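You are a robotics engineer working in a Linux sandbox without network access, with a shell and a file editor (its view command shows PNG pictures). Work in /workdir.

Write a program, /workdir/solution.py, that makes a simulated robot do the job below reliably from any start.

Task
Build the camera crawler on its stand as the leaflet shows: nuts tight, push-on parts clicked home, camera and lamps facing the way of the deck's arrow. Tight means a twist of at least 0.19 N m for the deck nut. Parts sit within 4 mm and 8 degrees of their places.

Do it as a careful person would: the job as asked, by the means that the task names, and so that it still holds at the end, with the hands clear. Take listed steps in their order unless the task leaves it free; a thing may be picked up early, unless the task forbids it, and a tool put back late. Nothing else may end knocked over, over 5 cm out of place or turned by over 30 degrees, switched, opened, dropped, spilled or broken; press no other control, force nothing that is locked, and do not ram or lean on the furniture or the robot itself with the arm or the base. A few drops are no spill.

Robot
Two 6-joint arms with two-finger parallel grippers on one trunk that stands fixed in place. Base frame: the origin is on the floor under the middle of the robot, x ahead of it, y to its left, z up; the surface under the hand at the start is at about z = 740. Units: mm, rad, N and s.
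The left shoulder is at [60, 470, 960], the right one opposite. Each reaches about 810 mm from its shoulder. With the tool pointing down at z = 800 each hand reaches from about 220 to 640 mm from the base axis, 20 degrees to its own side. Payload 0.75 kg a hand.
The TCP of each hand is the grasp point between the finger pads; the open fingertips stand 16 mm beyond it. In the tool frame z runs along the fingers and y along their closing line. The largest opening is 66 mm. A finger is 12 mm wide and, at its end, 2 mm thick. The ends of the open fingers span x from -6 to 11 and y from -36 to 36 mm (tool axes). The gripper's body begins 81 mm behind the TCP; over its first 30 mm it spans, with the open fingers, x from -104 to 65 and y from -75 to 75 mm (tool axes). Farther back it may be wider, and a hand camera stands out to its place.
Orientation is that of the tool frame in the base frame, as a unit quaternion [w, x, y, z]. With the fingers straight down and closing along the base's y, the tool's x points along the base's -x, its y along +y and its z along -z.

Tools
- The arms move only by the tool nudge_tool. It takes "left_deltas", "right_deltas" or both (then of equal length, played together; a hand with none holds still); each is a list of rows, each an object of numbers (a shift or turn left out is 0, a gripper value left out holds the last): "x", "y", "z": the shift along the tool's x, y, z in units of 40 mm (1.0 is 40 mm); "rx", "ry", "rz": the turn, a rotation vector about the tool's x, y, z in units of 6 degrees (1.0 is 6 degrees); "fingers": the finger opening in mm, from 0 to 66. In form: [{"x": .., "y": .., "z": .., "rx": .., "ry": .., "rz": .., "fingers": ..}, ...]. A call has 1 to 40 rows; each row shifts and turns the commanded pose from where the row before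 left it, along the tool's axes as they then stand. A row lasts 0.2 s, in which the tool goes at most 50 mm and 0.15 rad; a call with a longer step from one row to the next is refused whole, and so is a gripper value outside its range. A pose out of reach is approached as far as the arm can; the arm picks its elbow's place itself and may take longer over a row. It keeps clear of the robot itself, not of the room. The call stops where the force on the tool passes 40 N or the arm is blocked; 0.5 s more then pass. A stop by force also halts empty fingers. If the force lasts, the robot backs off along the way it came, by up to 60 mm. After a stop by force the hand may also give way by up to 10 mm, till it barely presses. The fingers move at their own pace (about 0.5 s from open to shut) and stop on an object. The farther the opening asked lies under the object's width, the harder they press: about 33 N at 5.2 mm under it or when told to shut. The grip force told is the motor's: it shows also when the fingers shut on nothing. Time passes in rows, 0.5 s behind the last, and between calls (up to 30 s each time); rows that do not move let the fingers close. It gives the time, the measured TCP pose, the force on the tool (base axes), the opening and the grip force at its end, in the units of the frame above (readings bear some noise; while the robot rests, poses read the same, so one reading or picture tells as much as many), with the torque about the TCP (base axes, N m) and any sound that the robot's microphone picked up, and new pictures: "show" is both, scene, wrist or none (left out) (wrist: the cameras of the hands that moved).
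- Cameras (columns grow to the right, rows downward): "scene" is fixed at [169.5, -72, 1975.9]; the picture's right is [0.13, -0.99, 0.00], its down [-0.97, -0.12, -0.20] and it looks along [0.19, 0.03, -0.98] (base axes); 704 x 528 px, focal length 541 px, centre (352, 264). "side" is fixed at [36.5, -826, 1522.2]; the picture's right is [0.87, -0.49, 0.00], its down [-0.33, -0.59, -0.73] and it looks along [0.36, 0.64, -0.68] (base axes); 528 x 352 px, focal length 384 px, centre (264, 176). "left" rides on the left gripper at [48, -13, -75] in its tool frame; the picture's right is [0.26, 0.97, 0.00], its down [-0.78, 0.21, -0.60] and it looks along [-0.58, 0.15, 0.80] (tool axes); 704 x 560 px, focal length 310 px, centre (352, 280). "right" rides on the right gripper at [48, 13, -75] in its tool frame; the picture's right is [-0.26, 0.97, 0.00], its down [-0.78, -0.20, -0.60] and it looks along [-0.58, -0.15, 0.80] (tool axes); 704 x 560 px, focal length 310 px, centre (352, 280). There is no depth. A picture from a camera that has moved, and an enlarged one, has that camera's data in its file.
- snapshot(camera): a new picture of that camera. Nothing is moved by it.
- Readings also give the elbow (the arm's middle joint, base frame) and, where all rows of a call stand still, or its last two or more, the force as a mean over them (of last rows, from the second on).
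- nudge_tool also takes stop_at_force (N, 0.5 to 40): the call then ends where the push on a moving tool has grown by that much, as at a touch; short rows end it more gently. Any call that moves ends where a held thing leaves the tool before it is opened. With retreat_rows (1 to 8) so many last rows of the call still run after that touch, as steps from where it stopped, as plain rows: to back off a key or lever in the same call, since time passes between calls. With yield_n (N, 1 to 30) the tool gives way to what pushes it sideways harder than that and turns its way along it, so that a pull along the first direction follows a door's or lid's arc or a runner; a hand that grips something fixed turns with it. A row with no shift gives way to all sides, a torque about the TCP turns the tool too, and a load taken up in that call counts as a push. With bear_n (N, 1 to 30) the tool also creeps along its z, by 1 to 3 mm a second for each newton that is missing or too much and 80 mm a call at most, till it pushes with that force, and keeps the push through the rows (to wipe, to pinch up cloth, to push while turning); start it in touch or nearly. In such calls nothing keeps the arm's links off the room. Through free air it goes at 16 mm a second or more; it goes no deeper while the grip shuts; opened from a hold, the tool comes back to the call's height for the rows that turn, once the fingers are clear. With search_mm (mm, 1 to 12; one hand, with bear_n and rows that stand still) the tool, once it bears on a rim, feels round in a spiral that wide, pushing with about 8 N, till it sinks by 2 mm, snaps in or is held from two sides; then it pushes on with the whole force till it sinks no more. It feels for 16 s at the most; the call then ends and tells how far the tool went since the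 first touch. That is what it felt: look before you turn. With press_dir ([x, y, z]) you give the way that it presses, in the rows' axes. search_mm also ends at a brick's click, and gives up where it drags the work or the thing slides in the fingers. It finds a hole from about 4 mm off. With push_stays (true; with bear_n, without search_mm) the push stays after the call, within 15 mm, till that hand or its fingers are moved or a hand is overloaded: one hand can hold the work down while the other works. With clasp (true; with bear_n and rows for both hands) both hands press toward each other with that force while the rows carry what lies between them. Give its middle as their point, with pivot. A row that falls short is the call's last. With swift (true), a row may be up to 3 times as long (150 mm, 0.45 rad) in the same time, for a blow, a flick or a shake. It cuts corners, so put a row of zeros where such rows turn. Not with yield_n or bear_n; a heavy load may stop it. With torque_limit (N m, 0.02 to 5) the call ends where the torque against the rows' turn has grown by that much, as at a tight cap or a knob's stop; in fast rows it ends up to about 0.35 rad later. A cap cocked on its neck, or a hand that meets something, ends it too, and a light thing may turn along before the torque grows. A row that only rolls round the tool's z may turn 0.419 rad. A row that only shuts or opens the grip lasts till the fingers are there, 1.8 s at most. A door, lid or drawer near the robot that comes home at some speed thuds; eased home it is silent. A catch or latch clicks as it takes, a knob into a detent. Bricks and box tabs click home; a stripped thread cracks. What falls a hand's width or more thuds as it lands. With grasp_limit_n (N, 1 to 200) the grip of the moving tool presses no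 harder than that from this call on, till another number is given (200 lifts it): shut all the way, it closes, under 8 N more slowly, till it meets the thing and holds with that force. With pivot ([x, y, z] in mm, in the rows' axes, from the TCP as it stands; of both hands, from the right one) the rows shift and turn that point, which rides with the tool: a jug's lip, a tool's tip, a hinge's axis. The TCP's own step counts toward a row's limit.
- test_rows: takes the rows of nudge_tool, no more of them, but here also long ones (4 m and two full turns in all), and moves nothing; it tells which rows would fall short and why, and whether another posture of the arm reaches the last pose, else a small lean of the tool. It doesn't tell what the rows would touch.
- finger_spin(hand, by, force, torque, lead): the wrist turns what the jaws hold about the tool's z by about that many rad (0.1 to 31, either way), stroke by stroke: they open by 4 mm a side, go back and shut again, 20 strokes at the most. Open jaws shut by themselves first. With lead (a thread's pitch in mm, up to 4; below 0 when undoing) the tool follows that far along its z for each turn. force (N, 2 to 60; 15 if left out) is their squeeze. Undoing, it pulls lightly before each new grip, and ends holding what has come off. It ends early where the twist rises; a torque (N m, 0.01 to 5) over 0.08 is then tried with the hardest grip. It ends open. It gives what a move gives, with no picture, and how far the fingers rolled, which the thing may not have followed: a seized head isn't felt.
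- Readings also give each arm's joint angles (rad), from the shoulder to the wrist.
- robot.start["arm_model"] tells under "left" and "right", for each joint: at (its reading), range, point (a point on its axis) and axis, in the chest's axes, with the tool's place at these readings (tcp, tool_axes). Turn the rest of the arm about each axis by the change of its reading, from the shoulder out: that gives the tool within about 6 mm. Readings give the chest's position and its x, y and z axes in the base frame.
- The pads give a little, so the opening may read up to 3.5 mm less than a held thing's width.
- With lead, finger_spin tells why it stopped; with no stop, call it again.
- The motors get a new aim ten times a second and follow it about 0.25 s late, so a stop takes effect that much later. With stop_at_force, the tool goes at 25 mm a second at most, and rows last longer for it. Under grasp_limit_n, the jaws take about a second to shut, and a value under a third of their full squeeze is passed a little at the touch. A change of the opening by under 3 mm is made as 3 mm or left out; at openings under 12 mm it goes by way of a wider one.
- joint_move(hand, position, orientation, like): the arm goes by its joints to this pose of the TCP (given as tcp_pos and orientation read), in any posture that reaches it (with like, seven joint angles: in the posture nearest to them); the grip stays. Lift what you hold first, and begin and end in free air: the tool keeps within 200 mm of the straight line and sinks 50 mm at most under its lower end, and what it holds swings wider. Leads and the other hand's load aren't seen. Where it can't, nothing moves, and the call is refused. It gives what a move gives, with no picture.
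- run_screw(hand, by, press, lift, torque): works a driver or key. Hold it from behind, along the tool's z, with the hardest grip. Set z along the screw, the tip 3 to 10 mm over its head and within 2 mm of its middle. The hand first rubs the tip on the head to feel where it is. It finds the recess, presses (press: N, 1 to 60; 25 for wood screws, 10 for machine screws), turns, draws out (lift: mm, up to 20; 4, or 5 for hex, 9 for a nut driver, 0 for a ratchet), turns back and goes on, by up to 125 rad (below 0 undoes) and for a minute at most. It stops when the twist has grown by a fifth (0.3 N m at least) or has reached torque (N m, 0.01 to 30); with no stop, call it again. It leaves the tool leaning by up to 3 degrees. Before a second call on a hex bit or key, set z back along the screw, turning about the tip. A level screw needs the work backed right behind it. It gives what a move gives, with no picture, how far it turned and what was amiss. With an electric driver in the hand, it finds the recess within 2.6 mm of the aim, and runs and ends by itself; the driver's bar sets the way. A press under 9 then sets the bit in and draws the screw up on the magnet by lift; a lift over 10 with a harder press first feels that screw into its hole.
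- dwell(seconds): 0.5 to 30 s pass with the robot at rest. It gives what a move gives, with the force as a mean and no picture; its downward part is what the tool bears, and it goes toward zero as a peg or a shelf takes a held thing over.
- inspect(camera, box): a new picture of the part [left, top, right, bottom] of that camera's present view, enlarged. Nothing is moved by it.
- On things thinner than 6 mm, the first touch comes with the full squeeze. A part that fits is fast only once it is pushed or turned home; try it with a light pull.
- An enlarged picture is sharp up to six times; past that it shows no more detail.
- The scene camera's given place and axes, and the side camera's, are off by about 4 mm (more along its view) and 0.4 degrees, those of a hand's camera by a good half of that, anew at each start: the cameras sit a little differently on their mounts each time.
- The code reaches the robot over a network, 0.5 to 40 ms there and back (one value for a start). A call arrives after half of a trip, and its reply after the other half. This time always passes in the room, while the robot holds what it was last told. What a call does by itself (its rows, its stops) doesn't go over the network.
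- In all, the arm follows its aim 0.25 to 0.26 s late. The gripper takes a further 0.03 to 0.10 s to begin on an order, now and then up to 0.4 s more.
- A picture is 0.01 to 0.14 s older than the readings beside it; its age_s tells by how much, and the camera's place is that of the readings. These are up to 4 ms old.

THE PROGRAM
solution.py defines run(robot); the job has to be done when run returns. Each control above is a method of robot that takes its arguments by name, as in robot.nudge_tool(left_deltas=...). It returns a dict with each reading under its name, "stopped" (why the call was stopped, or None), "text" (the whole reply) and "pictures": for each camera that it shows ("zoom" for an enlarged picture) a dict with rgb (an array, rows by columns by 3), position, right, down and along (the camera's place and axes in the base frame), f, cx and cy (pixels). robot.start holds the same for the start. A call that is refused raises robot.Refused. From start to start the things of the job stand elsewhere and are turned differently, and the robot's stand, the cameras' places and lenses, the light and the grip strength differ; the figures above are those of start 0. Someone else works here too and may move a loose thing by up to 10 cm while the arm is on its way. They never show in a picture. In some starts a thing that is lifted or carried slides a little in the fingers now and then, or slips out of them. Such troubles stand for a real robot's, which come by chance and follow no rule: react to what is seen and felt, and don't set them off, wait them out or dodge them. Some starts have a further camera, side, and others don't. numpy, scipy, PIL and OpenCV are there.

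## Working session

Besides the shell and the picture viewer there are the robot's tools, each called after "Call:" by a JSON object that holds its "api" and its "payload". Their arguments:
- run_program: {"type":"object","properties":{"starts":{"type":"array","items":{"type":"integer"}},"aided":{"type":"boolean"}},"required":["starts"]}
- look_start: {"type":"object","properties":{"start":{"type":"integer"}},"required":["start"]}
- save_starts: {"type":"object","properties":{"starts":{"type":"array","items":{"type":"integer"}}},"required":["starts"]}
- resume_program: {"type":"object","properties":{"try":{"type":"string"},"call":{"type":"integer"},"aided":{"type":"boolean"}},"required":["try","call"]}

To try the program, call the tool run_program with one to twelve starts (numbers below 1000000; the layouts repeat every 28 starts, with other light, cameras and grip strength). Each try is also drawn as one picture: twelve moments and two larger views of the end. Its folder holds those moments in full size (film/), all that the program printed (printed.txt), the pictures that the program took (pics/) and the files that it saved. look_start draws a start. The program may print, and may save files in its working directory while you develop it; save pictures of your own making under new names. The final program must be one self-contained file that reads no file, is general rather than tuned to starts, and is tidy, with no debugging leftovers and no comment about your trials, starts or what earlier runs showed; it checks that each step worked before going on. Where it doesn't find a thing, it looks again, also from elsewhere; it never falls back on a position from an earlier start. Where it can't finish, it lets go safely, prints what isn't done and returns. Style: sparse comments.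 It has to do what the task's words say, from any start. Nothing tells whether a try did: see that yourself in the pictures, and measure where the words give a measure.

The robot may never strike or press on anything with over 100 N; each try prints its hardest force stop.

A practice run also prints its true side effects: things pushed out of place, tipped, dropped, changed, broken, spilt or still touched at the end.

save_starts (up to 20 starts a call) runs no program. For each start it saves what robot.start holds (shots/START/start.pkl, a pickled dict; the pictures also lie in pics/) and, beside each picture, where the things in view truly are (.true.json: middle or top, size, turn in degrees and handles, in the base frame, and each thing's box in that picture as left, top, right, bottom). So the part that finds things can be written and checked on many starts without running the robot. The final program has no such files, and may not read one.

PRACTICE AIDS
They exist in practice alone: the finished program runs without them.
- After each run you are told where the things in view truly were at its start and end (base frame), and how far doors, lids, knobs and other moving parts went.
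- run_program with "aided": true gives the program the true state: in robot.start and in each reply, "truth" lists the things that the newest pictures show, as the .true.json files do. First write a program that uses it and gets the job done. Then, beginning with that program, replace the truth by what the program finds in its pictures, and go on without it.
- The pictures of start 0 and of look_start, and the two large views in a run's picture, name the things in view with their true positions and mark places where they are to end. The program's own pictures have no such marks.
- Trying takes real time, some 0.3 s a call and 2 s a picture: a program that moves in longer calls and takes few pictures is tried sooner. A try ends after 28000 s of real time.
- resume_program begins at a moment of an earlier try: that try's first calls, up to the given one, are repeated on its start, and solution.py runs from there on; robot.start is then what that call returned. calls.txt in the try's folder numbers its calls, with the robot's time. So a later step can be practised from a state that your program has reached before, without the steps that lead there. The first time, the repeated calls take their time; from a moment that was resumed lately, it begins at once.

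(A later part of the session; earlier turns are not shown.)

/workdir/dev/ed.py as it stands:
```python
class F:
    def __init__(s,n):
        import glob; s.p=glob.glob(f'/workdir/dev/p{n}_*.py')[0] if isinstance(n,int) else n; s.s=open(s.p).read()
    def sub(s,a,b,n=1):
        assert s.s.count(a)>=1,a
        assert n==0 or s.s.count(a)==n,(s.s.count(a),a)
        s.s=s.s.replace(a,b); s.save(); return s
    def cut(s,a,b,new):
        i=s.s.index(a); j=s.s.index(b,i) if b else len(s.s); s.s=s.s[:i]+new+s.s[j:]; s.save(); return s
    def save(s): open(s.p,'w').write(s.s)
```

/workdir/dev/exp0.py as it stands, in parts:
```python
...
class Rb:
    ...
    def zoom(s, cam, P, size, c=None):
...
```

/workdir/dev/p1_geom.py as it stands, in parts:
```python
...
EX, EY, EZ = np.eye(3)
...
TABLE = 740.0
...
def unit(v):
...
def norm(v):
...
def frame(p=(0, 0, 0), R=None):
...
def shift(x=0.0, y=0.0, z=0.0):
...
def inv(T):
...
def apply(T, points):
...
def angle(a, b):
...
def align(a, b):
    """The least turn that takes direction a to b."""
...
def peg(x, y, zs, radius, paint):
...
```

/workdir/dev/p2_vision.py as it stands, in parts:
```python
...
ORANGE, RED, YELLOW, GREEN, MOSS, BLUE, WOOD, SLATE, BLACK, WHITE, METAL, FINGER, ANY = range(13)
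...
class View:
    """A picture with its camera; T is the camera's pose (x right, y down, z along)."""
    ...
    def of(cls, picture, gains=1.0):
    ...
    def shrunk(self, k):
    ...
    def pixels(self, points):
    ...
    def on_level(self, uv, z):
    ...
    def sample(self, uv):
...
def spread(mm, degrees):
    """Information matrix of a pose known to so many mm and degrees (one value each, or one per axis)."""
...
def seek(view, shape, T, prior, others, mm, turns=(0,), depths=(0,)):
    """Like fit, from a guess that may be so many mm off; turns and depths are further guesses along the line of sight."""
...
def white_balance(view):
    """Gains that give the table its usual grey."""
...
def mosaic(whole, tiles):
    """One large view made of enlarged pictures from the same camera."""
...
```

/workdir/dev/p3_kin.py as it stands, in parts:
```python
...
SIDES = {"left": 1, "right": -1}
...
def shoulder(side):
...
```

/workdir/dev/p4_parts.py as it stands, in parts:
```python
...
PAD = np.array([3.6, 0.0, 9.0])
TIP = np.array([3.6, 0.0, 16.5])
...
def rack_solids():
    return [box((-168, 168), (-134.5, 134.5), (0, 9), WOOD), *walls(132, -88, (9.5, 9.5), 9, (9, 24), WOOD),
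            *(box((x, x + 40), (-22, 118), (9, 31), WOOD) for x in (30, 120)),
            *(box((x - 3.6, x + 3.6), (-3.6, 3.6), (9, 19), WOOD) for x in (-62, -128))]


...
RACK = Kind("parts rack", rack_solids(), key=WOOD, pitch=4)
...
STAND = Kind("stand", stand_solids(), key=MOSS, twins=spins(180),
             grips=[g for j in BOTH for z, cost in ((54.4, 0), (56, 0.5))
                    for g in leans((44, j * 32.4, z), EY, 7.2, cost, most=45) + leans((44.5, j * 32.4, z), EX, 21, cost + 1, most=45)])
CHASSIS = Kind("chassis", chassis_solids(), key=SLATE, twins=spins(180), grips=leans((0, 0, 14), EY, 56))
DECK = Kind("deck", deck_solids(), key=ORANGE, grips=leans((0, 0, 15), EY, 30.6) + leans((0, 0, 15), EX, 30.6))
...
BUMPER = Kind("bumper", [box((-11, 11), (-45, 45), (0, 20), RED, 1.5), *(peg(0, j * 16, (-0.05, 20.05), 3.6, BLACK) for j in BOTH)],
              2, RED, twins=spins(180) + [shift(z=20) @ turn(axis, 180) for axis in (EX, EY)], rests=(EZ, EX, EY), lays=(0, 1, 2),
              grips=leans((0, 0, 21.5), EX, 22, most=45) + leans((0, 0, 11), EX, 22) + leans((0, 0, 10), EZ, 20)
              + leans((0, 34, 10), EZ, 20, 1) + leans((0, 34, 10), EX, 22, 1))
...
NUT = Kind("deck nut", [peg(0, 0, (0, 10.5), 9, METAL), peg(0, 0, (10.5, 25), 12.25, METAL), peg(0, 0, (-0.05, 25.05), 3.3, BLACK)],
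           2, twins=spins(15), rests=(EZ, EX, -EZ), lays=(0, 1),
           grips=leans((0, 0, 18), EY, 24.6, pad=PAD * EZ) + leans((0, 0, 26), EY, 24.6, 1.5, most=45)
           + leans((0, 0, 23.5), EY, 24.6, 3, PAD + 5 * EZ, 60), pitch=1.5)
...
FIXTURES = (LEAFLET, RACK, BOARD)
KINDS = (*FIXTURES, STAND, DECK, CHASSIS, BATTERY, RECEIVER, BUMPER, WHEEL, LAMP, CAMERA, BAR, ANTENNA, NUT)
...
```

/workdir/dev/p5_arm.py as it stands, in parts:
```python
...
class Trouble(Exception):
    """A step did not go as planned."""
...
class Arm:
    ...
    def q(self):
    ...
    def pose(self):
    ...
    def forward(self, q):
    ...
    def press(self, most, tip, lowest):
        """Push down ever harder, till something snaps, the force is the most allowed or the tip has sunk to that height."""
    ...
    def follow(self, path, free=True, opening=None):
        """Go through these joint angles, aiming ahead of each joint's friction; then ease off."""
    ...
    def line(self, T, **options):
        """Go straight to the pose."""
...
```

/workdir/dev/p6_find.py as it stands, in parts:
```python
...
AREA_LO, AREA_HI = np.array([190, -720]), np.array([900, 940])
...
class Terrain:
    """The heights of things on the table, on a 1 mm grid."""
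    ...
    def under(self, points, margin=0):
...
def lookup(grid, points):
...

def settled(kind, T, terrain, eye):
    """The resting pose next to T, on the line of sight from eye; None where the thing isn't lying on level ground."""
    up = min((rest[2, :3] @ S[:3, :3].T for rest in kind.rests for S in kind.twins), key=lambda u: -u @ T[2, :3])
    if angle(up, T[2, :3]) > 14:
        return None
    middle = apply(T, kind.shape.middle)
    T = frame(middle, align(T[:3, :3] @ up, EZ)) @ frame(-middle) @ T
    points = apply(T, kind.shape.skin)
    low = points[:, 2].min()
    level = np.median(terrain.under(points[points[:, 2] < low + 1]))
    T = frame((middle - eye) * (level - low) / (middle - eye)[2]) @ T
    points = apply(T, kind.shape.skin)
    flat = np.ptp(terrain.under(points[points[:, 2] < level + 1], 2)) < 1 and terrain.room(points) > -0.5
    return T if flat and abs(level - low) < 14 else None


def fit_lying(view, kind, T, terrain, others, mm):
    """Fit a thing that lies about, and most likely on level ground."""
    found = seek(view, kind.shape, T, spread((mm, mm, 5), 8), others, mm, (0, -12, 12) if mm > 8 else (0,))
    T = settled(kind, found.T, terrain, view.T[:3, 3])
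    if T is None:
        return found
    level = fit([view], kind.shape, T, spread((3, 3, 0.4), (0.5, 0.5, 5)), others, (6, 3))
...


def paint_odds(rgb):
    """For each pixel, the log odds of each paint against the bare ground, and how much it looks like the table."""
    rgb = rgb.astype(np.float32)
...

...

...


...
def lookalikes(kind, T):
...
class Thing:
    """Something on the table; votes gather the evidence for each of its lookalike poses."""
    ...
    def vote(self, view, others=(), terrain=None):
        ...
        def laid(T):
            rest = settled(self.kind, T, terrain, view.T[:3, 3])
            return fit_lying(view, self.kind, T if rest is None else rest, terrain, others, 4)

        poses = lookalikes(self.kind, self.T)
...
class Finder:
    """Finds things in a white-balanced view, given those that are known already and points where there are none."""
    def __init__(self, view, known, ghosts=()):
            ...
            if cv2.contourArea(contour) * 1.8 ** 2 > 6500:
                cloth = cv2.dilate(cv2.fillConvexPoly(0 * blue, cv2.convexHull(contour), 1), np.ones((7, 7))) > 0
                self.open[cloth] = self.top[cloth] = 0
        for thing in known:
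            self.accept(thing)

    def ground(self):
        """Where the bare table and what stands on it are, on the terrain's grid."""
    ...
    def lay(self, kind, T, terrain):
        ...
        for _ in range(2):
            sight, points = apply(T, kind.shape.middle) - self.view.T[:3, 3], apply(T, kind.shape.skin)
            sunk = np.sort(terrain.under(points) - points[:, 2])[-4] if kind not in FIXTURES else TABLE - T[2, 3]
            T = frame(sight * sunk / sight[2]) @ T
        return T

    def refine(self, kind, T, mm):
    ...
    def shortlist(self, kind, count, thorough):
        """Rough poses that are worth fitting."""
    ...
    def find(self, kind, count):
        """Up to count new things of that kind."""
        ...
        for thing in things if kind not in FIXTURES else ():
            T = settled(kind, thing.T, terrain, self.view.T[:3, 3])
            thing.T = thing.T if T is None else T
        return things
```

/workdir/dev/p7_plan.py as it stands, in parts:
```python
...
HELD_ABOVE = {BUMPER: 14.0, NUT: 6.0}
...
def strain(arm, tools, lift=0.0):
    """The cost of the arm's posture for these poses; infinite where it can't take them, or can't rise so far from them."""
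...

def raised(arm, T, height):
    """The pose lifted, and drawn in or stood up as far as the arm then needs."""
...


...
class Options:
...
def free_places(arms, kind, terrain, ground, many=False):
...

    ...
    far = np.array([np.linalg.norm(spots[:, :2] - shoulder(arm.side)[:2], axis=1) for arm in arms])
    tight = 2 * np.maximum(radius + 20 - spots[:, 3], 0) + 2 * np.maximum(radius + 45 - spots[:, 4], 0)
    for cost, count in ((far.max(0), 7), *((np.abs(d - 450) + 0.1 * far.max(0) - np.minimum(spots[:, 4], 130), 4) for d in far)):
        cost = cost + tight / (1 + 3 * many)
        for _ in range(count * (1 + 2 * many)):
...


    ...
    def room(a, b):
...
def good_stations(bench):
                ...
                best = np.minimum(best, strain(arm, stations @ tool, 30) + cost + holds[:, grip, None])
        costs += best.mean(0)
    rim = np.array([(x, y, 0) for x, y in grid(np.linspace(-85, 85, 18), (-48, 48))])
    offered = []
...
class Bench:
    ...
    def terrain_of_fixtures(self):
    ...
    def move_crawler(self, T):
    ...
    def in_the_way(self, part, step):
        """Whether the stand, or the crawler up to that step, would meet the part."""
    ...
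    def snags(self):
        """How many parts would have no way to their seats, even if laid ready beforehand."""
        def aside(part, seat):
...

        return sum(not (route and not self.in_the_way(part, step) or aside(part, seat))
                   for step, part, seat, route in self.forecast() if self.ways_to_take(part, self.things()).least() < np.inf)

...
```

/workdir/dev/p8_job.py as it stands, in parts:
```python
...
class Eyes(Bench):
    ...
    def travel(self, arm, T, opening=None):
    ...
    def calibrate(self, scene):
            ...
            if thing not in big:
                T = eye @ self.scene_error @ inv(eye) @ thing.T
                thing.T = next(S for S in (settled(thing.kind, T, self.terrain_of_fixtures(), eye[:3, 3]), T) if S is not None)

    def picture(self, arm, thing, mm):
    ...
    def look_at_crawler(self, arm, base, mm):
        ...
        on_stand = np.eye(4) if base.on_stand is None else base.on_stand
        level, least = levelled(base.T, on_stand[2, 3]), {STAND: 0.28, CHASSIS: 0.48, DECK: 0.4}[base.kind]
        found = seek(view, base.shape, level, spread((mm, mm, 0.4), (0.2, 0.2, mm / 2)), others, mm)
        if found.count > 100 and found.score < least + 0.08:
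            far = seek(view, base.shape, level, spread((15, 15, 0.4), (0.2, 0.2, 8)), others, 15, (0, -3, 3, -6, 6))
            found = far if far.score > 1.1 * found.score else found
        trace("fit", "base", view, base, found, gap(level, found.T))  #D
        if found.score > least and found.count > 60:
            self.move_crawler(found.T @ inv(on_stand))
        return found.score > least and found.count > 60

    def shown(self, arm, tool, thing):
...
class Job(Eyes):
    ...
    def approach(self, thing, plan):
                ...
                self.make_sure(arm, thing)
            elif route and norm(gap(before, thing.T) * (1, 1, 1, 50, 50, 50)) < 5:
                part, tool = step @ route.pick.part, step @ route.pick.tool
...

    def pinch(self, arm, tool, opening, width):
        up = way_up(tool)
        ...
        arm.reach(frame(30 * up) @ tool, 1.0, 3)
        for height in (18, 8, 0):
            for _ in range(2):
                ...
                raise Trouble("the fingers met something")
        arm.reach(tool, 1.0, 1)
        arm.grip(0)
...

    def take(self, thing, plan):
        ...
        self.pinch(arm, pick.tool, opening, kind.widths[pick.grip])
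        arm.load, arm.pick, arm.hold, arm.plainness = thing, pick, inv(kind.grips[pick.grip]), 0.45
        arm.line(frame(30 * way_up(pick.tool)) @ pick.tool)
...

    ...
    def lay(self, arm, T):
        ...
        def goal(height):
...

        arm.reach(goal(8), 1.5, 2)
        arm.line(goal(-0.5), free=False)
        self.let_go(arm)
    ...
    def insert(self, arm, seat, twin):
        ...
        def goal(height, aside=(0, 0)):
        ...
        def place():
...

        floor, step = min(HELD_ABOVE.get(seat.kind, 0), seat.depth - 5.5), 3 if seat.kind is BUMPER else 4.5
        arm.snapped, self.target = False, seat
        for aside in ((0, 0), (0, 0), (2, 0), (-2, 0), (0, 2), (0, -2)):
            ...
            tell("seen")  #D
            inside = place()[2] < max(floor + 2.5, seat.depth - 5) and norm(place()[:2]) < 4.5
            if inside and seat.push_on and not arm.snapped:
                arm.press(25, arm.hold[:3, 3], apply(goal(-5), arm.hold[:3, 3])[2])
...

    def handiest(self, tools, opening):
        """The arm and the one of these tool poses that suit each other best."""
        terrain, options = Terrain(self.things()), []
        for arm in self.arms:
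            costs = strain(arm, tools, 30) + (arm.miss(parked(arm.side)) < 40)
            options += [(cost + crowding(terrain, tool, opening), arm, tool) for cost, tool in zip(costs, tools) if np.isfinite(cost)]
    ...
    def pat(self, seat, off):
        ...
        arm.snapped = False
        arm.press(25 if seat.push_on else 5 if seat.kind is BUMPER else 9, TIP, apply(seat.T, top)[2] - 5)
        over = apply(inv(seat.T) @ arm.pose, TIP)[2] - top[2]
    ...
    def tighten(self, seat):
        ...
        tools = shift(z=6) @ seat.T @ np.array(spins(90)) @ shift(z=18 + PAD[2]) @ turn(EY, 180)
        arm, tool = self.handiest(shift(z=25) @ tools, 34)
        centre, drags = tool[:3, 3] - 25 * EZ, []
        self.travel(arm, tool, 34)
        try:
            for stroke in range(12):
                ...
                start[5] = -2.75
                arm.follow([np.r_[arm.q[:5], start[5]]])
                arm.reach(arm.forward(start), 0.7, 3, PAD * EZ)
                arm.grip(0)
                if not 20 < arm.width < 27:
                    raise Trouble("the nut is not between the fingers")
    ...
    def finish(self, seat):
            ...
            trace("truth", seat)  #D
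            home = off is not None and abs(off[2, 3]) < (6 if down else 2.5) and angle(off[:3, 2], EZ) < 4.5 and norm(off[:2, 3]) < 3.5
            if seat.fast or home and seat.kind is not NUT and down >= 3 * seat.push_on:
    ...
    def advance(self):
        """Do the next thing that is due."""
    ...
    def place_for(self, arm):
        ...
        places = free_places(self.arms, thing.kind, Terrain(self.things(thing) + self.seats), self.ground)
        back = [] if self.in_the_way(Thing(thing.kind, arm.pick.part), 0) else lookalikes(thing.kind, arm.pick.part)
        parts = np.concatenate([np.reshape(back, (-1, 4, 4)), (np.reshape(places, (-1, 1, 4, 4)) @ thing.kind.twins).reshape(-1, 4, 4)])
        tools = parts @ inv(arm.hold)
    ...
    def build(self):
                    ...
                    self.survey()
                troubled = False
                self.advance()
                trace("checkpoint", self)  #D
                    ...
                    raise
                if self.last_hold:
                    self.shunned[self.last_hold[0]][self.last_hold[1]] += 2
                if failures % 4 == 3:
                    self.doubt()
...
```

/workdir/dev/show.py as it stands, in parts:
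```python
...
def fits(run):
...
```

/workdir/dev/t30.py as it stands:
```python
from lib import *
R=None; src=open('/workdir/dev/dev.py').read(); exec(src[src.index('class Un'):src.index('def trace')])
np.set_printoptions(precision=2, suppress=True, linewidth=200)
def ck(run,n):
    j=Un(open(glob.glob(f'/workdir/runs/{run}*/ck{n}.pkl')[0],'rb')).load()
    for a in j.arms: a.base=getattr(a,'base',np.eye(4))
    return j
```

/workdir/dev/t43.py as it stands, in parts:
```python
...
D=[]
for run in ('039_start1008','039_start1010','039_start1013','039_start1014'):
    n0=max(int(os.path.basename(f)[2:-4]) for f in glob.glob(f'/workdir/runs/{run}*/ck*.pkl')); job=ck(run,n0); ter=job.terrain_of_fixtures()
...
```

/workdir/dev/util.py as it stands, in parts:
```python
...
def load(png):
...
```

View /workdir/pics/m.png

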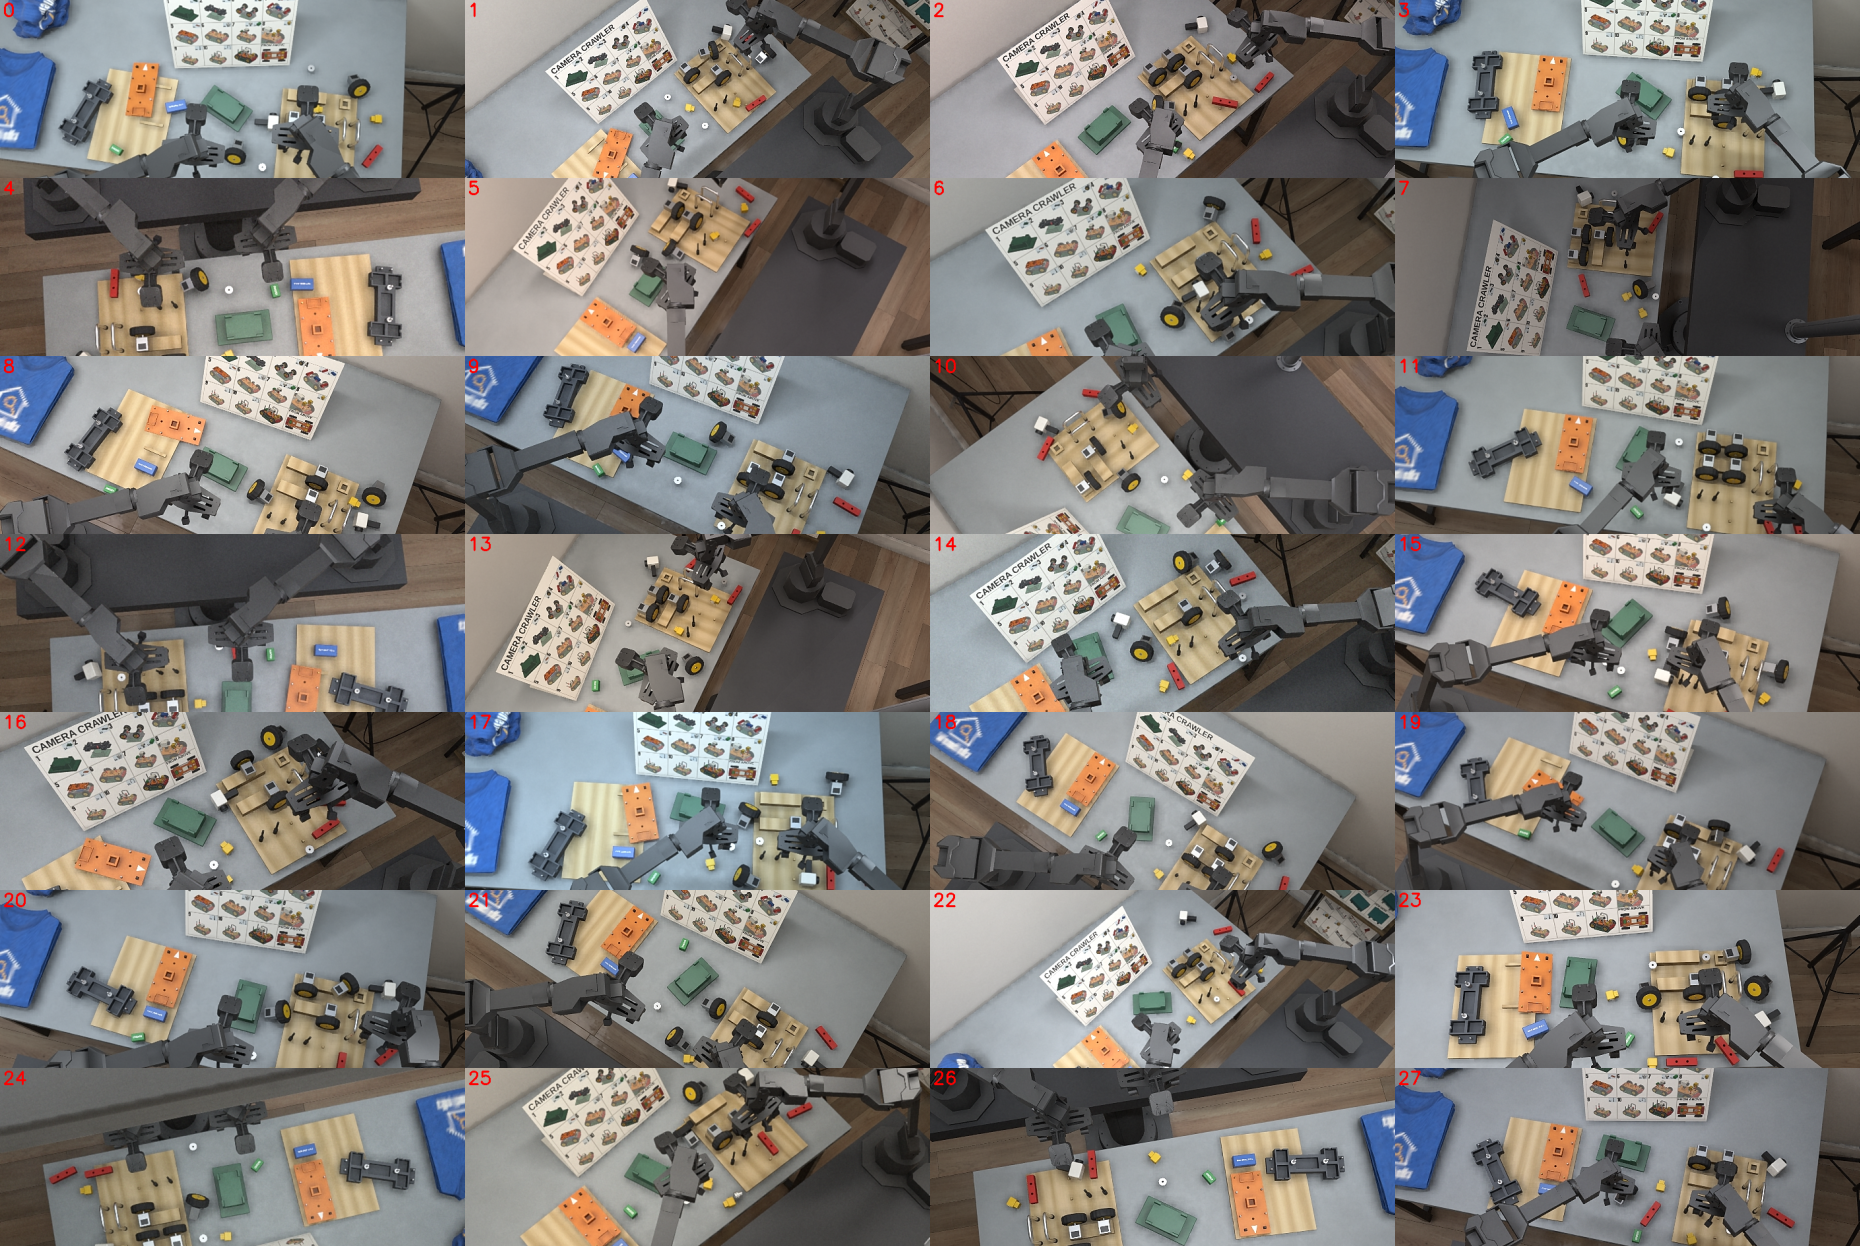

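```bash
cd /workdir/dev; cat > t48.py <<'EOF'
from t30 import *
from show import *
ims=[]
for run in ('039_start1013','039_start1014'):
    D=[d for d in fits(run) if d['kind'] is RACK and d['view'].size[0]>8 and d['found'].score>.3]
    D=sorted(D[-12:],key=lambda d:-unit(d['view'].T[:3,3]-apply(d['found'].T,(-90,0,9)))[2])[:2]
    for d in D:
        v,T=d['view'],d['found'].T; k=2.6
        x,y=np.meshgrid(np.arange(-170,0,1/k),np.arange(136,-136,-1/k)); im=v.sample(v.pixels(apply(T,np.dstack([x,y,0*x+9])))).astype(np.uint8).copy()
        for gx in range(-160,0,20): cv2.line(im,(int((gx+170)*k),0),(int((gx+170)*k),12),(255,0,0)); cv2.putText(im,str(gx),(int((gx+170)*k)-14,24),0,.35,(255,0,0))
        for p in ((-62,0),(-128,0),(-62,108.5),(-62,58.5),(-15.5,-68),(-15.5,-114)): cv2.rectangle(im,(int((p[0]-3.6+170)*k),int((136-p[1]-3.6)*k)),(int((p[0]+3.6+170)*k),int((136-p[1]+3.6)*k)),(255,0,255))
        ims.append(im); print(apply(inv(T),v.T[:3,3]).round())
save(np.hstack(ims))
EOF
python3 t48.py
```

```text
[-105.   19.  236.]
[-17. -77. 355.]
[-33.  31. 249.]
[-46. -79. 292.]
```

View /workdir/pics/m.png

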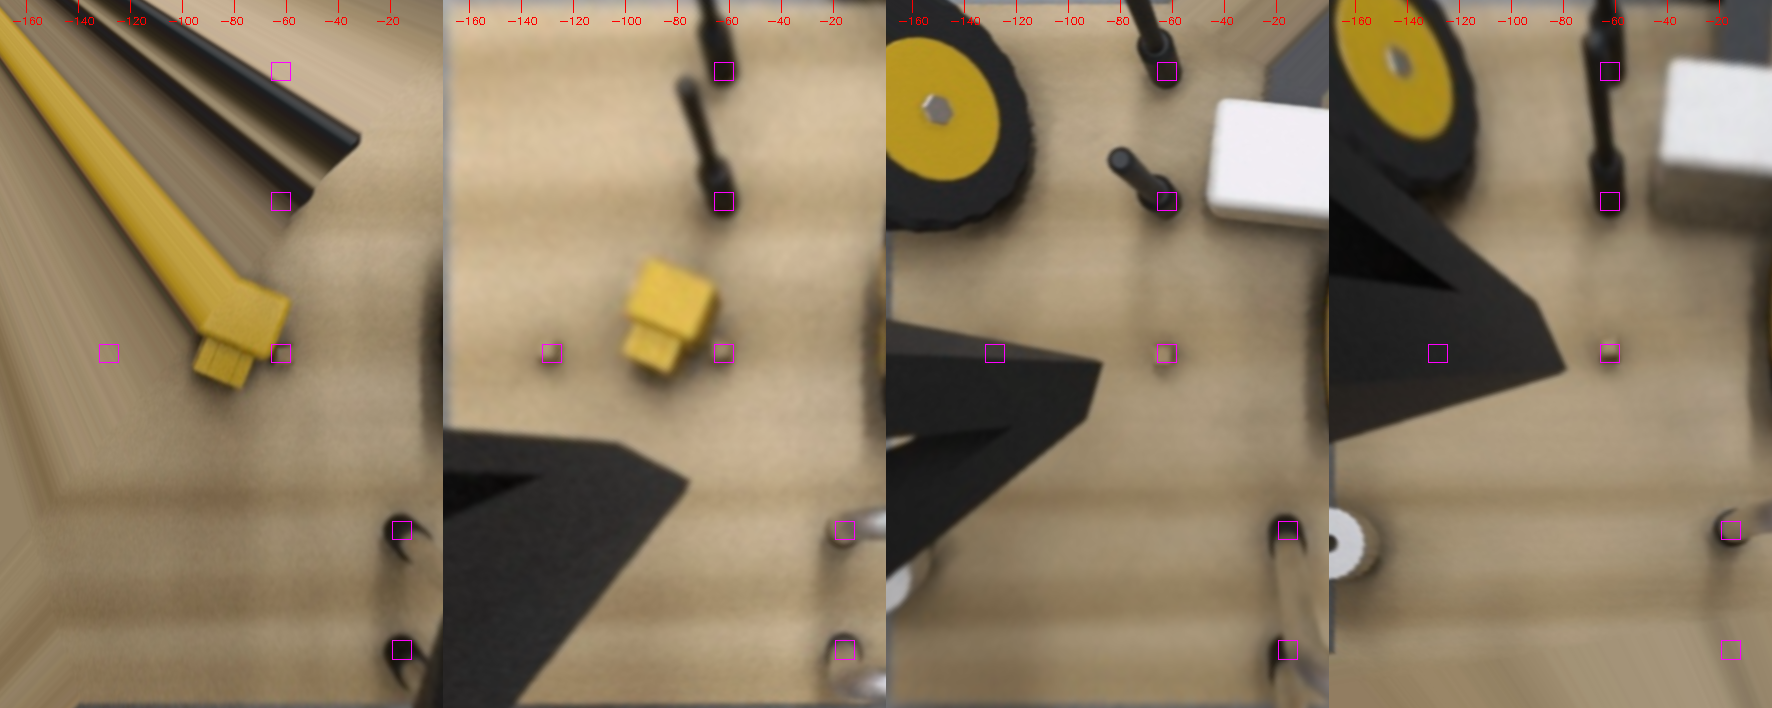

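```bash
cd /workdir/dev; cat > e4.py <<'EOF'
from ed import F
f=F(4)
f.sub("(9, 19), WOOD) for x in (-62, -128))]","(9, 19), WOOD) for x in (-62, -128)),\n            *(peg(x, y, (9, 20), 2, WOOD) for x, y in ((-62, 108.5), (-62, 58.5), *itertools.product((-15.5, 60.5), (-68, -114))))]")
f=F(6)
f.sub('''def settled(kind, T, terrain, eye):''','''def settled(kind, T, terrain, eye, degrees=14):''')
f.sub("if angle(up, T[2, :3]) > 14:","if angle(up, T[2, :3]) > degrees:")
f.cut('def fit_lying','def paint_odds','''def slid(kind, T, eye, rise):
    """The pose moved along the line of sight from eye till it has risen so far."""
    sight = apply(T, kind.shape.middle) - eye
    return frame(sight * rise / min(sight[2], -0.4 * norm(sight))) @ T


def fit_lying(view, kind, T, terrain, others, mm):
    """Fit a thing that lies about, and most likely on level ground."""
    eye = view.T[:3, 3]
    found = seek(view, kind.shape, T, spread((mm, mm, 5), 8), others, mm, (0, -12, 12) if mm > 8 else (0,))
    points = apply(found.T, kind.shape.skin)
    sunk = np.percentile(terrain.under(points) - points[:, 2], 97)
    rests = [settled(kind, found.T, terrain, eye, 25)] + [settled(kind, T, terrain, eye)] * (found.score < 0.6 or kind is NUT)
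    levels = [seek(view, kind.shape, S, spread((3, 3, 0.5), (0.5, 0.5, 5)), others, reach, (0, -12, 12) if reach > 8 else (0,))
              for S, reach in zip(rests, (3, mm)) if S is not None]
    level = max(levels, key=lambda f: f.score, default=None)
    if level and level.score > (0.6 if sunk > 2.5 else 0.85) * found.score:
        return level
    return found._replace(T=slid(kind, found.T, eye, np.clip(sunk, 0, 3)))


''')
f.sub('''            sight, points = apply(T, kind.shape.middle) - self.view.T[:3, 3], apply(T, kind.shape.skin)
            sunk = np.sort(terrain.under(points) - points[:, 2])[-4] if kind not in FIXTURES else TABLE - T[2, 3]
            T = frame(sight * sunk / sight[2]) @ T
''','''            points = apply(T, kind.shape.skin)
            sunk = np.sort(terrain.under(points) - points[:, 2])[-4] if kind not in FIXTURES else TABLE - T[2, 3]
            T = slid(kind, T, self.view.T[:3, 3], sunk)
''')
f.sub('''                cloth = cv2.dilate(cv2.fillConvexPoly(0 * blue, cv2.convexHull(contour), 1), np.ones((7, 7))) > 0
                self.open[cloth] = self.top[cloth] = 0
''','''                cloth = cv2.fillConvexPoly(0 * blue, cv2.convexHull(contour), 1)
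                self.open[cv2.dilate(cloth, np.ones((7, 7))) > 0] = self.top[cv2.dilate(cloth, np.ones((61, 61))) > 0] = 0
''')
f=F(7)
f.sub("+ 2 * np.maximum(radius + 45 - spots[:, 4], 0)\n","+ 2 * np.maximum(radius + 45 - spots[:, 4], 0)\n    tight += 2 * np.maximum(np.abs(spots[:, 1]) - 580, 0)\n")
f.sub('''        costs += best.mean(0)
''','''        costs += best.mean(0) + (seat.kind is NUT) * np.maximum(stretch(apply_all(stations, seat.on_stand)) - 550, 0) / 5
''')
f.sub("stretch(apply_all(stations, seat.on_stand))","stretch(stations @ seat.on_stand)")
f.sub('''def raised(arm, T, height):''','''def stretch(poses):
    """How far across the table the poses lie from the nearer shoulder."""
    return np.min([np.linalg.norm(poses[..., :2, 3] - shoulder(side)[:2], axis=-1) for side in SIDES], 0)


def raised(arm, T, height):''')
f.sub('''        """How many parts would have no way to their seats, even if laid ready beforehand."""''','''        """How many parts would have no way to their seats, even if laid ready beforehand, or could not be tightened there."""''')
f.sub('''        return sum(not (route and not self.in_the_way(part, step) or aside(part, seat))
''','''        return sum(not (route and not self.in_the_way(part, step) or aside(part, seat)) or seat.kind is NUT and stretch(seat.T) > 581
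''')
f=F(8)
f.sub("{STAND: 0.28, CHASSIS: 0.48, DECK: 0.4}","{STAND: 0.25, CHASSIS: 0.42, DECK: 0.28}")
f.sub("spread((mm, mm, 0.4), (0.2, 0.2, mm / 2))","spread((mm, mm, 0.7), (0.2, 0.2, mm / 2))")
f.sub("found.score < least + 0.08:","found.score < least + 0.14:")
f.sub("spread((15, 15, 0.4), (0.2, 0.2, 8))","spread((15, 15, 0.7), (0.2, 0.2, 8))")
f.sub('''        if found.score > least and found.count > 60:
            self.move_crawler(found.T @ inv(on_stand))
        return found.score > least and found.count > 60
''','''        there = found.score > least and found.count > (60 if found.score < 0.5 else 35)
        if there:
            self.move_crawler(found.T @ inv(on_stand))
        return there
''')
f.sub("(1, 1, 1, 50, 50, 50)) < 5:","(1, 1, 1, 50, 50, 50)) < 5 + 3 * max(attempt - 1, 0):")
f.sub('''    def pinch(self, arm, tool, opening, width):''','''    def lower(self, arm, tool, up, heights):
        """Go down toward the pose in stages, to stop early on meeting something."""
        for height in heights:
            for _ in range(2):
                arm.line(frame(height * up) @ tool)
                if (arm.pose[:3, 3] - tool[:3, 3]) @ up < height + 3.5:
                    break
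            else:
                raise Trouble("the hand met something")

    def pinch(self, arm, tool, opening, width):''')
f.cut("        for height in (18, 8, 0):","        arm.reach(tool, 1.0, 1)","        self.lower(arm, tool, up, (18, 8, 0))\n")
f.sub("inv(kind.grips[pick.grip]), 0.45","inv(kind.grips[pick.grip]), 0.7")
f.sub('''        arm.reach(goal(8), 1.5, 2)
''','''        try:
            self.lower(arm, goal(0), EZ, (18, 8))
        except Trouble:
            cv2.circle(self.ground, (T[:2, 3] - AREA_LO).astype(int)[::-1].tolist(), 45, 0, -1)
            raise
        arm.reach(goal(8), 1.5, 2)
''')
f.sub('''        back = [] if self.in_the_way(Thing(thing.kind, arm.pick.part), 0) else lookalikes(thing.kind, arm.pick.part)
''','''        usable = lookup(self.ground, arm.pick.part[:3, 3]) and not self.in_the_way(Thing(thing.kind, arm.pick.part), 0)
        back = lookalikes(thing.kind, arm.pick.part) if usable else []
''')
f.sub('''        floor, step = min(HELD_ABOVE.get(seat.kind, 0), seat.depth - 5.5), 3 if seat.kind is BUMPER else 4.5
''','''        floor, step = (10, 3) if seat.kind is BUMPER else (0, 4.5)
''')
f.sub('''            inside = place()[2] < max(floor + 2.5, seat.depth - 5) and norm(place()[:2]) < 4.5
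''','''            inside = place()[2] < max(floor + 2.5, seat.depth - 5) and norm(place()[:2]) < 4.5 and (seat.kind is not NUT or place()[2] > 2.2)
''')
f.sub('''    def handiest(self, tools, opening):
        """The arm and the one of these tool poses that suit each other best."""''','''    def handiest(self, tools, opening):
        """The arm and the one of these tool poses that suit each other best."""''')
f.sub("costs = strain(arm, tools, 30) + (arm.miss","costs = strain(arm, tools, 12) + (arm.miss")
f.sub("arm.press(25 if seat.push_on else 5 if seat.kind is BUMPER else 9, TIP, apply(seat.T, top)[2] - 5)","arm.press(25 if seat.push_on else 5, TIP, apply(seat.T, top)[2] - (5 if seat.push_on else 1.5))")
f.sub('''        arm, tool = self.handiest(shift(z=25) @ tools, 34)
        centre, drags = tool[:3, 3] - 25 * EZ, []
        self.travel(arm, tool, 34)
''','''        arm, tool = self.handiest(tools, 34)
        centre, drags = tool[:3, 3].copy(), []
        self.travel(arm, raised(arm, tool, 45), 34)
''')
f.sub('''                arm.follow([np.r_[arm.q[:5], start[5]]])
''','''                arm.follow([np.r_[arm.q[:5], start[5]]])
                if not stroke:
                    arm.reach(raised(arm, arm.forward(start), 22), 1.0, 2, PAD * EZ)
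''')
f.sub("abs(off[2, 3]) < (6 if down else 2.5)","-5 < off[2, 3] < (6 if down else 2.5)")
f.sub('''                if self.last_hold:
                    self.shunned[self.last_hold[0]][self.last_hold[1]] += 2
''','''                if self.last_hold:
                    self.shunned[self.last_hold[0]][self.last_hold[1]] += 3
''')
f.sub("                troubled = False\n                self.advance()","                troubled, self.last_hold = False, None\n                self.advance()")
EOF
python3 e4.py; grep -n "nut" ../runs/037_start1011/log.txt | cut -c1-150 | head -20;  grep "survey" ../runs/037_start1011/log.txt | sed "s/.*'ante', \[[^]]*\])//" | head; cat t17.sh; ls ../runs/037_start1011/pics | head -30
```

```text
237:[293] fit stays deck nut 0.82 97 [ 0.2 -0.4 -0.4 -0.9 -0.6 -0. ] at [ 266.4 -223.4  739.6] 
238:[293] fit stays deck nut 0.49 25 [-0.2  0.1 -0.1 -0.9  1.2  0. ] at [734.1 793.5 739.9] 
442:[662] fit stays deck nut 0.83 97 [ 0.2 -0.4 -0.4 -0.8 -0.5 -0. ] at [ 266.4 -223.4  739.6] 
443:[662] fit stays deck nut 0.41 51 [-0.5  0.  -0.   0.5  0.6  0.1] at [ 502.9 -378.8  761.2] 
445:[664] fit look deck nut 0.35 76 [ 7.6  4.7 -0.8  3.3 -1.   0.4] at [369.4  80.3 837. ] 
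446:[666] fit look deck nut 0.36 76 [ 0.5 -0.4 -1.4  0.5 -0.4 -0.6] at [369.9  79.9 835.6] 
459:[689] fit stays deck nut 0.84 96 [ 0.2 -0.4 -0.5 -0.8 -0.6 -0. ] at [ 266.4 -223.4  739.6] 
460:[689] fit stays deck nut 0.39 85 [-4.7  2.1 -0.9  0.5 -0.  -0.8] at [365.2  82.  834.7] 
462:[691] fit look deck nut 0.35 75 [ 8.   4.2 -1.2  3.5 -1.  -0. ] at [369.7  79.8 836.6] 
463:[693] fit look deck nut 0.29 78 [-0.6 -3.6 -3.   1.  -0.6 -0.3] at [369.1  76.1 833.5] 
464:[693] TROUBLE the deck nut is not where it was @ ['advance', 'put_aside', 'take', 'approach'] 
475:[708] fit stays deck nut 0.83 97 [ 0.2 -0.4 -0.4 -0.8 -0.6 -0. ] at [ 266.4 -223.4  739.6] 
505:[739] fit look deck nut 0.35 78 [ 7.5  4.8 -0.5  3.5 -1.   0.4] at [369.4  80.4 837.2] 
506:[741] fit look deck nut 0.29 71 [-0.8 -4.  -4.3  2.3 -0.9  1.7] at [368.5  76.4 833. ] 
507:[741] TROUBLE the deck nut is not where it was @ ['advance', 'put_aside', 'take', 'approach'] 
518:[756] fit stays deck nut 0.84 96 [ 0.1 -0.3 -0.5 -0.7 -0.5 -0. ] at [ 266.4 -223.4  739.6] 
520:[758] fit look deck nut 0.29 50 [ 6.2  3.4 -0.5 -0.8 -0.  -2.9] at [363.4  53.7 836.9] 
521:[758] TROUBLE the deck nut is not where it was @ ['advance', 'put_aside', 'take', 'approach'] 
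532:[773] fit stays deck nut 0.83 96 [ 0.2 -0.3 -0.5 -0.7 -0.5 -0. ] at [ 266.4 -223.4  739.6] 
534:[775] fit look deck nut 0.30 51 [ 6.   3.  -0.8 -2.   0.1 -3. ] at [363.1  53.3 836.7] 
, ('deck', [267.0, -221.0, 753.0]), ('deck', [738.0, 794.0, 753.0])]
, ('deck', [266.0, -223.0, 753.0]), ('whee', [475.0, -238.0, 787.0]), ('whee', [556.0, -296.0, 778.0]), ('deck', [494.0, -371.0, 761.0])]
, ('deck', [266.0, -223.0, 753.0]), ('deck', [359.0, 63.0, 838.0])]
, ('deck', [266.0, -223.0, 753.0]), ('deck', [359.0, 63.0, 838.0])]
, ('deck', [266.0, -223.0, 753.0]), ('deck', [359.0, 63.0, 838.0])]
, ('deck', [266.0, -223.0, 753.0]), ('deck', [360.0, 63.0, 837.0])]
, ('deck', [266.0, -223.0, 753.0]), ('deck', [360.0, 63.0, 837.0])]
, ('deck', [266.0, -223.0, 753.0]), ('deck', [734.0, 793.0, 753.0])]
, ('deck', [592.0, -388.0, 752.0])]
, ('deck', [592.0, -388.0, 752.0])]
export OMP_NUM_THREADS=1 OPENBLAS_NUM_THREADS=1
python3 t17.py a $(seq 0 13) > /tmp/a.txt 2>&1 & python3 t17.py b $(seq 14 27) > /tmp/b.txt 2>&1; wait; cat /tmp/a.txt /tmp/b.txt
python3 -c "
from util import *; import pickle
a,b=[pickle.load(open(f'/tmp/ims{x}.pkl','rb')) for x in 'ab']; save(tile(a[0]+b[0],12),'m2'); save(tile((a[1]+b[1])[:48],8))"
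000_left.json
000_left.png
000_right.json
000_right.png
000_scene.json
000_scene.png
000_side.json
000_side.png
004_scene.json
004_scene.png
005_zoom.json
005_zoom.png
006_zoom.json
006_zoom.png
007_zoom.json
007_zoom.png
008_zoom.json
008_zoom.png
009_zoom.json
009_zoom.png
010_zoom.json
010_zoom.png
011_zoom.json
011_zoom.png
012_zoom.json
012_zoom.png
013_zoom.json
013_zoom.png
016_left.json
016_left.png
```

```bash
cd /workdir/dev; cat > e5.py <<'EOF'
from ed import F
f=F(6)
f.cut('def settled(','def paint_odds','''def slid(kind, T, eye, rise):
    """The pose moved along the line of sight from eye till it has risen so far."""
    sight = apply(T, kind.shape.middle) - eye
    return frame(sight * rise / min(sight[2], -0.4 * norm(sight))) @ T


def restings(kind, T, terrain, eye, degrees):
    """The resting pose next to T, on the line of sight from eye, on each level of the ground there."""
    up = min((rest[2, :3] @ S[:3, :3].T for rest in kind.rests for S in kind.twins), key=lambda u: -u @ T[2, :3])
    if angle(up, T[2, :3]) > degrees:
        return []
    middle = apply(T, kind.shape.middle)
    T = frame(middle, align(T[:3, :3] @ up, EZ)) @ frame(-middle) @ T
    points = apply(T, kind.shape.skin)
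    low = points[:, 2].min()
    levels, counts = np.unique(terrain.under(points[points[:, 2] < low + 1]).round(), return_counts=True)
    return [slid(kind, T, eye, level - low) for level in levels[np.argsort(-counts)[:2]] if abs(level - low) < 14]


def settled(kind, T, terrain, eye):
    """The resting pose next to T where the thing lies on level ground, else T."""
    for rest in restings(kind, T, terrain, eye, 14):
        points = apply(rest, kind.shape.skin)
        if np.ptp(terrain.under(points[points[:, 2] < points[:, 2].min() + 1], 2)) < 1 and terrain.room(points) > -0.5:
            return rest
    return T


def fit_lying(view, kind, T, terrain, others, mm):
    """Fit a thing that lies about, and most likely lies level."""
    def search(T, prior, mm):
        return seek(view, kind.shape, T, prior, others, mm, (0, -12, 12) if mm > 8 else (0,))

    eye, found = view.T[:3, 3], search(T, spread((mm, mm, 5), 8), mm)
    points = apply(found.T, kind.shape.skin)
    sunk = np.percentile(terrain.under(points) - points[:, 2], 97)
    rests = [(S, 3) for S in restings(kind, found.T, terrain, eye, 25)]
    rests += [(S, mm) for S in restings(kind, T, terrain, eye, 14) if found.score < 0.55 or kind is NUT]
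    level = max((search(S, spread((mm, mm, 0.5), (0.5, 0.5, 5)), mm) for S, mm in rests), key=lambda f: f.score, default=None)
    if level and level.score > (0.7 if sunk > 2.5 else 0.9) * found.score:
        return level
    return found._replace(T=slid(kind, found.T, eye, np.clip(sunk, 0, 3)))


''')
f.sub('''            rest = settled(self.kind, T, terrain, view.T[:3, 3])
            return fit_lying(view, self.kind, T if rest is None else rest, terrain, others, 4)
''','''            return fit_lying(view, self.kind, settled(self.kind, T, terrain, view.T[:3, 3]), terrain, others, 4)
''')
f.sub('''            T = settled(kind, thing.T, terrain, self.view.T[:3, 3])
            thing.T = thing.T if T is None else T
''','''            thing.T = settled(kind, thing.T, terrain, self.view.T[:3, 3])
''')
f=F(8)
f.sub('''                T = eye @ self.scene_error @ inv(eye) @ thing.T
                thing.T = next(S for S in (settled(thing.kind, T, self.terrain_of_fixtures(), eye[:3, 3]), T) if S is not None)
''','''                thing.T = settled(thing.kind, eye @ self.scene_error @ inv(eye) @ thing.T, self.terrain_of_fixtures(), eye[:3, 3])
''')
EOF
python3 e5.py; grep -n "settled" *.py | grep -v "^p[0-9]\|^e[0-9]" | cut -c1-90; cat t17.py; cat > t49.py <<'EOF'
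from t30 import *
from show import *
d='/workdir/runs/037_start1011'; w=load(d+'/pics/004_scene.png'); g=white_balance(View.of(w))
tiles=[View.of(load(f)) for f in sorted(glob.glob(d+'/pics/0[01]*zoom.png'))[:9]]
v=mosaic(View.of(w,g),[t for t in tiles if abs(t.f/tiles[0].f-1)<.01]); F=Finder(v,[])
for kind in KINDS[:-1]: F.find(kind,kind.count)
seeds=F.seeds(NUT,10); print(F.small.on_level(seeds,TABLE+20).round())
im=v.shrunk(1).rgb.copy(); k=v.f/F.small.f
for i,s in enumerate(seeds): cv2.circle(im,tuple((s*k).astype(int)),22,(255,0,0),1); cv2.putText(im,str(i),tuple((s*k).astype(int)+20),0,.6,(255,0,0),2)
o=cv2.resize((F.open&~F.rims).astype(np.uint8),im.shape[1::-1])==0; im[o]=im[o]*0.7
for T in F.shortlist(NUT,2,False): f=F.refine(NUT,F.lay(NUT,T,Terrain([t for t in F.known if t.kind in FIXTURES])),11); print(f.T[:3,3].round(),round(f.score,2),round(f.count))
save(im[:1200])
EOF
python3 t49.py
```

```text
lib.py:31:            T=settled(t.kind,t.T,ter,eye); t.flat=T is not None
t40.py:10:            v,k=d['view'],d['kind']; T=settled(k,d['found'].T,ter,v.T[:3,3])
t43.py:9:            S=settled(d['kind'],d['found'].T,ter,d['view'].T[:3,3])
x.py:18:            S = settled(target.kind, found.T, ter, view.T[:3, 3]); c = apply(found
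from lib import *
ims=[]; bad=[]
for s in map(int,sys.argv[2:]):
    v,tr=scene(s); t0=time.time(); f=Finder(v,[]); out=[]
    for k in KINDS:
        th=f.find(k,k.count)
        if len(th)<k.count: out.append(f'MISSING {k.name}')
    dt=time.time()-t0
    pickle.dump([(KINDS.index(t.kind),t.T) for t in f.known],open(f'/tmp/found{s}.pkl','wb'))
    m=[(t,min([x for x in f.known if x.kind is NAME[t['name']]] or f.known,key=lambda x:norm(x.middle-t['centre']))) for t in tr if any(x.kind is NAME[t['name']] for x in f.known)]
    off=np.median([x.middle-t['centre'] for t,x in m],0)*(1,1,0)
    for t,x in m:
        d=x.middle-t['centre']-off; tl=angle(x.T[:3,2],EZ)
        if norm(d)>10 or abs(tl-t['tilt'])>13: out.append(f"{x.kind.name} d{d.round()} tilt {tl:.0f}/{t['tilt']}"); bad.append(draw(v,x.shape,x.T if norm(d)<30 else frame(-d)@x.T,size=200,pad=25,text=f'{s} {x.merit:.0f} {norm(d):.0f}'))
    ims+=[draw(v,x.shape,x.T,size=110,pad=5,text=f'{s}') for x in f.known if x.kind in (LAMP,)]
    print(s,f'{dt:.0f}s',off[:2].round(),out,flush=True)
pickle.dump((ims,bad),open(f'/tmp/ims{sys.argv[1]}.pkl','wb'))
[[ 727.  795.  760.]
 [ 262. -222.  760.]
 [ 685.  814.  760.]
 [ 737.  763.  760.]
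 [ 745.  777.  760.]
 [ 708.  797.  760.]
 [ 684.  840.  760.]
 [ 415.  -88.  760.]
 [ 725.  779.  760.]
 [ 741.  747.  760.]]
[738. 794. 740.] 0.42 26
[723. 801. 765.] 0.23 67
[ 267. -221.  740.] 0.82 98
[ 268. -225.  765.] 0.52 115
[698. 818. 740.] 0.18 68
[693. 815. 765.] 0.13 106
[733. 769. 740.] 0.16 81
[738. 765. 765.] 0.17 110
[737. 782. 740.] 0.26 57
[738. 785. 765.] 0.23 69
[720. 799. 740.] 0.31 51
[713. 798. 765.] 0.19 102
```

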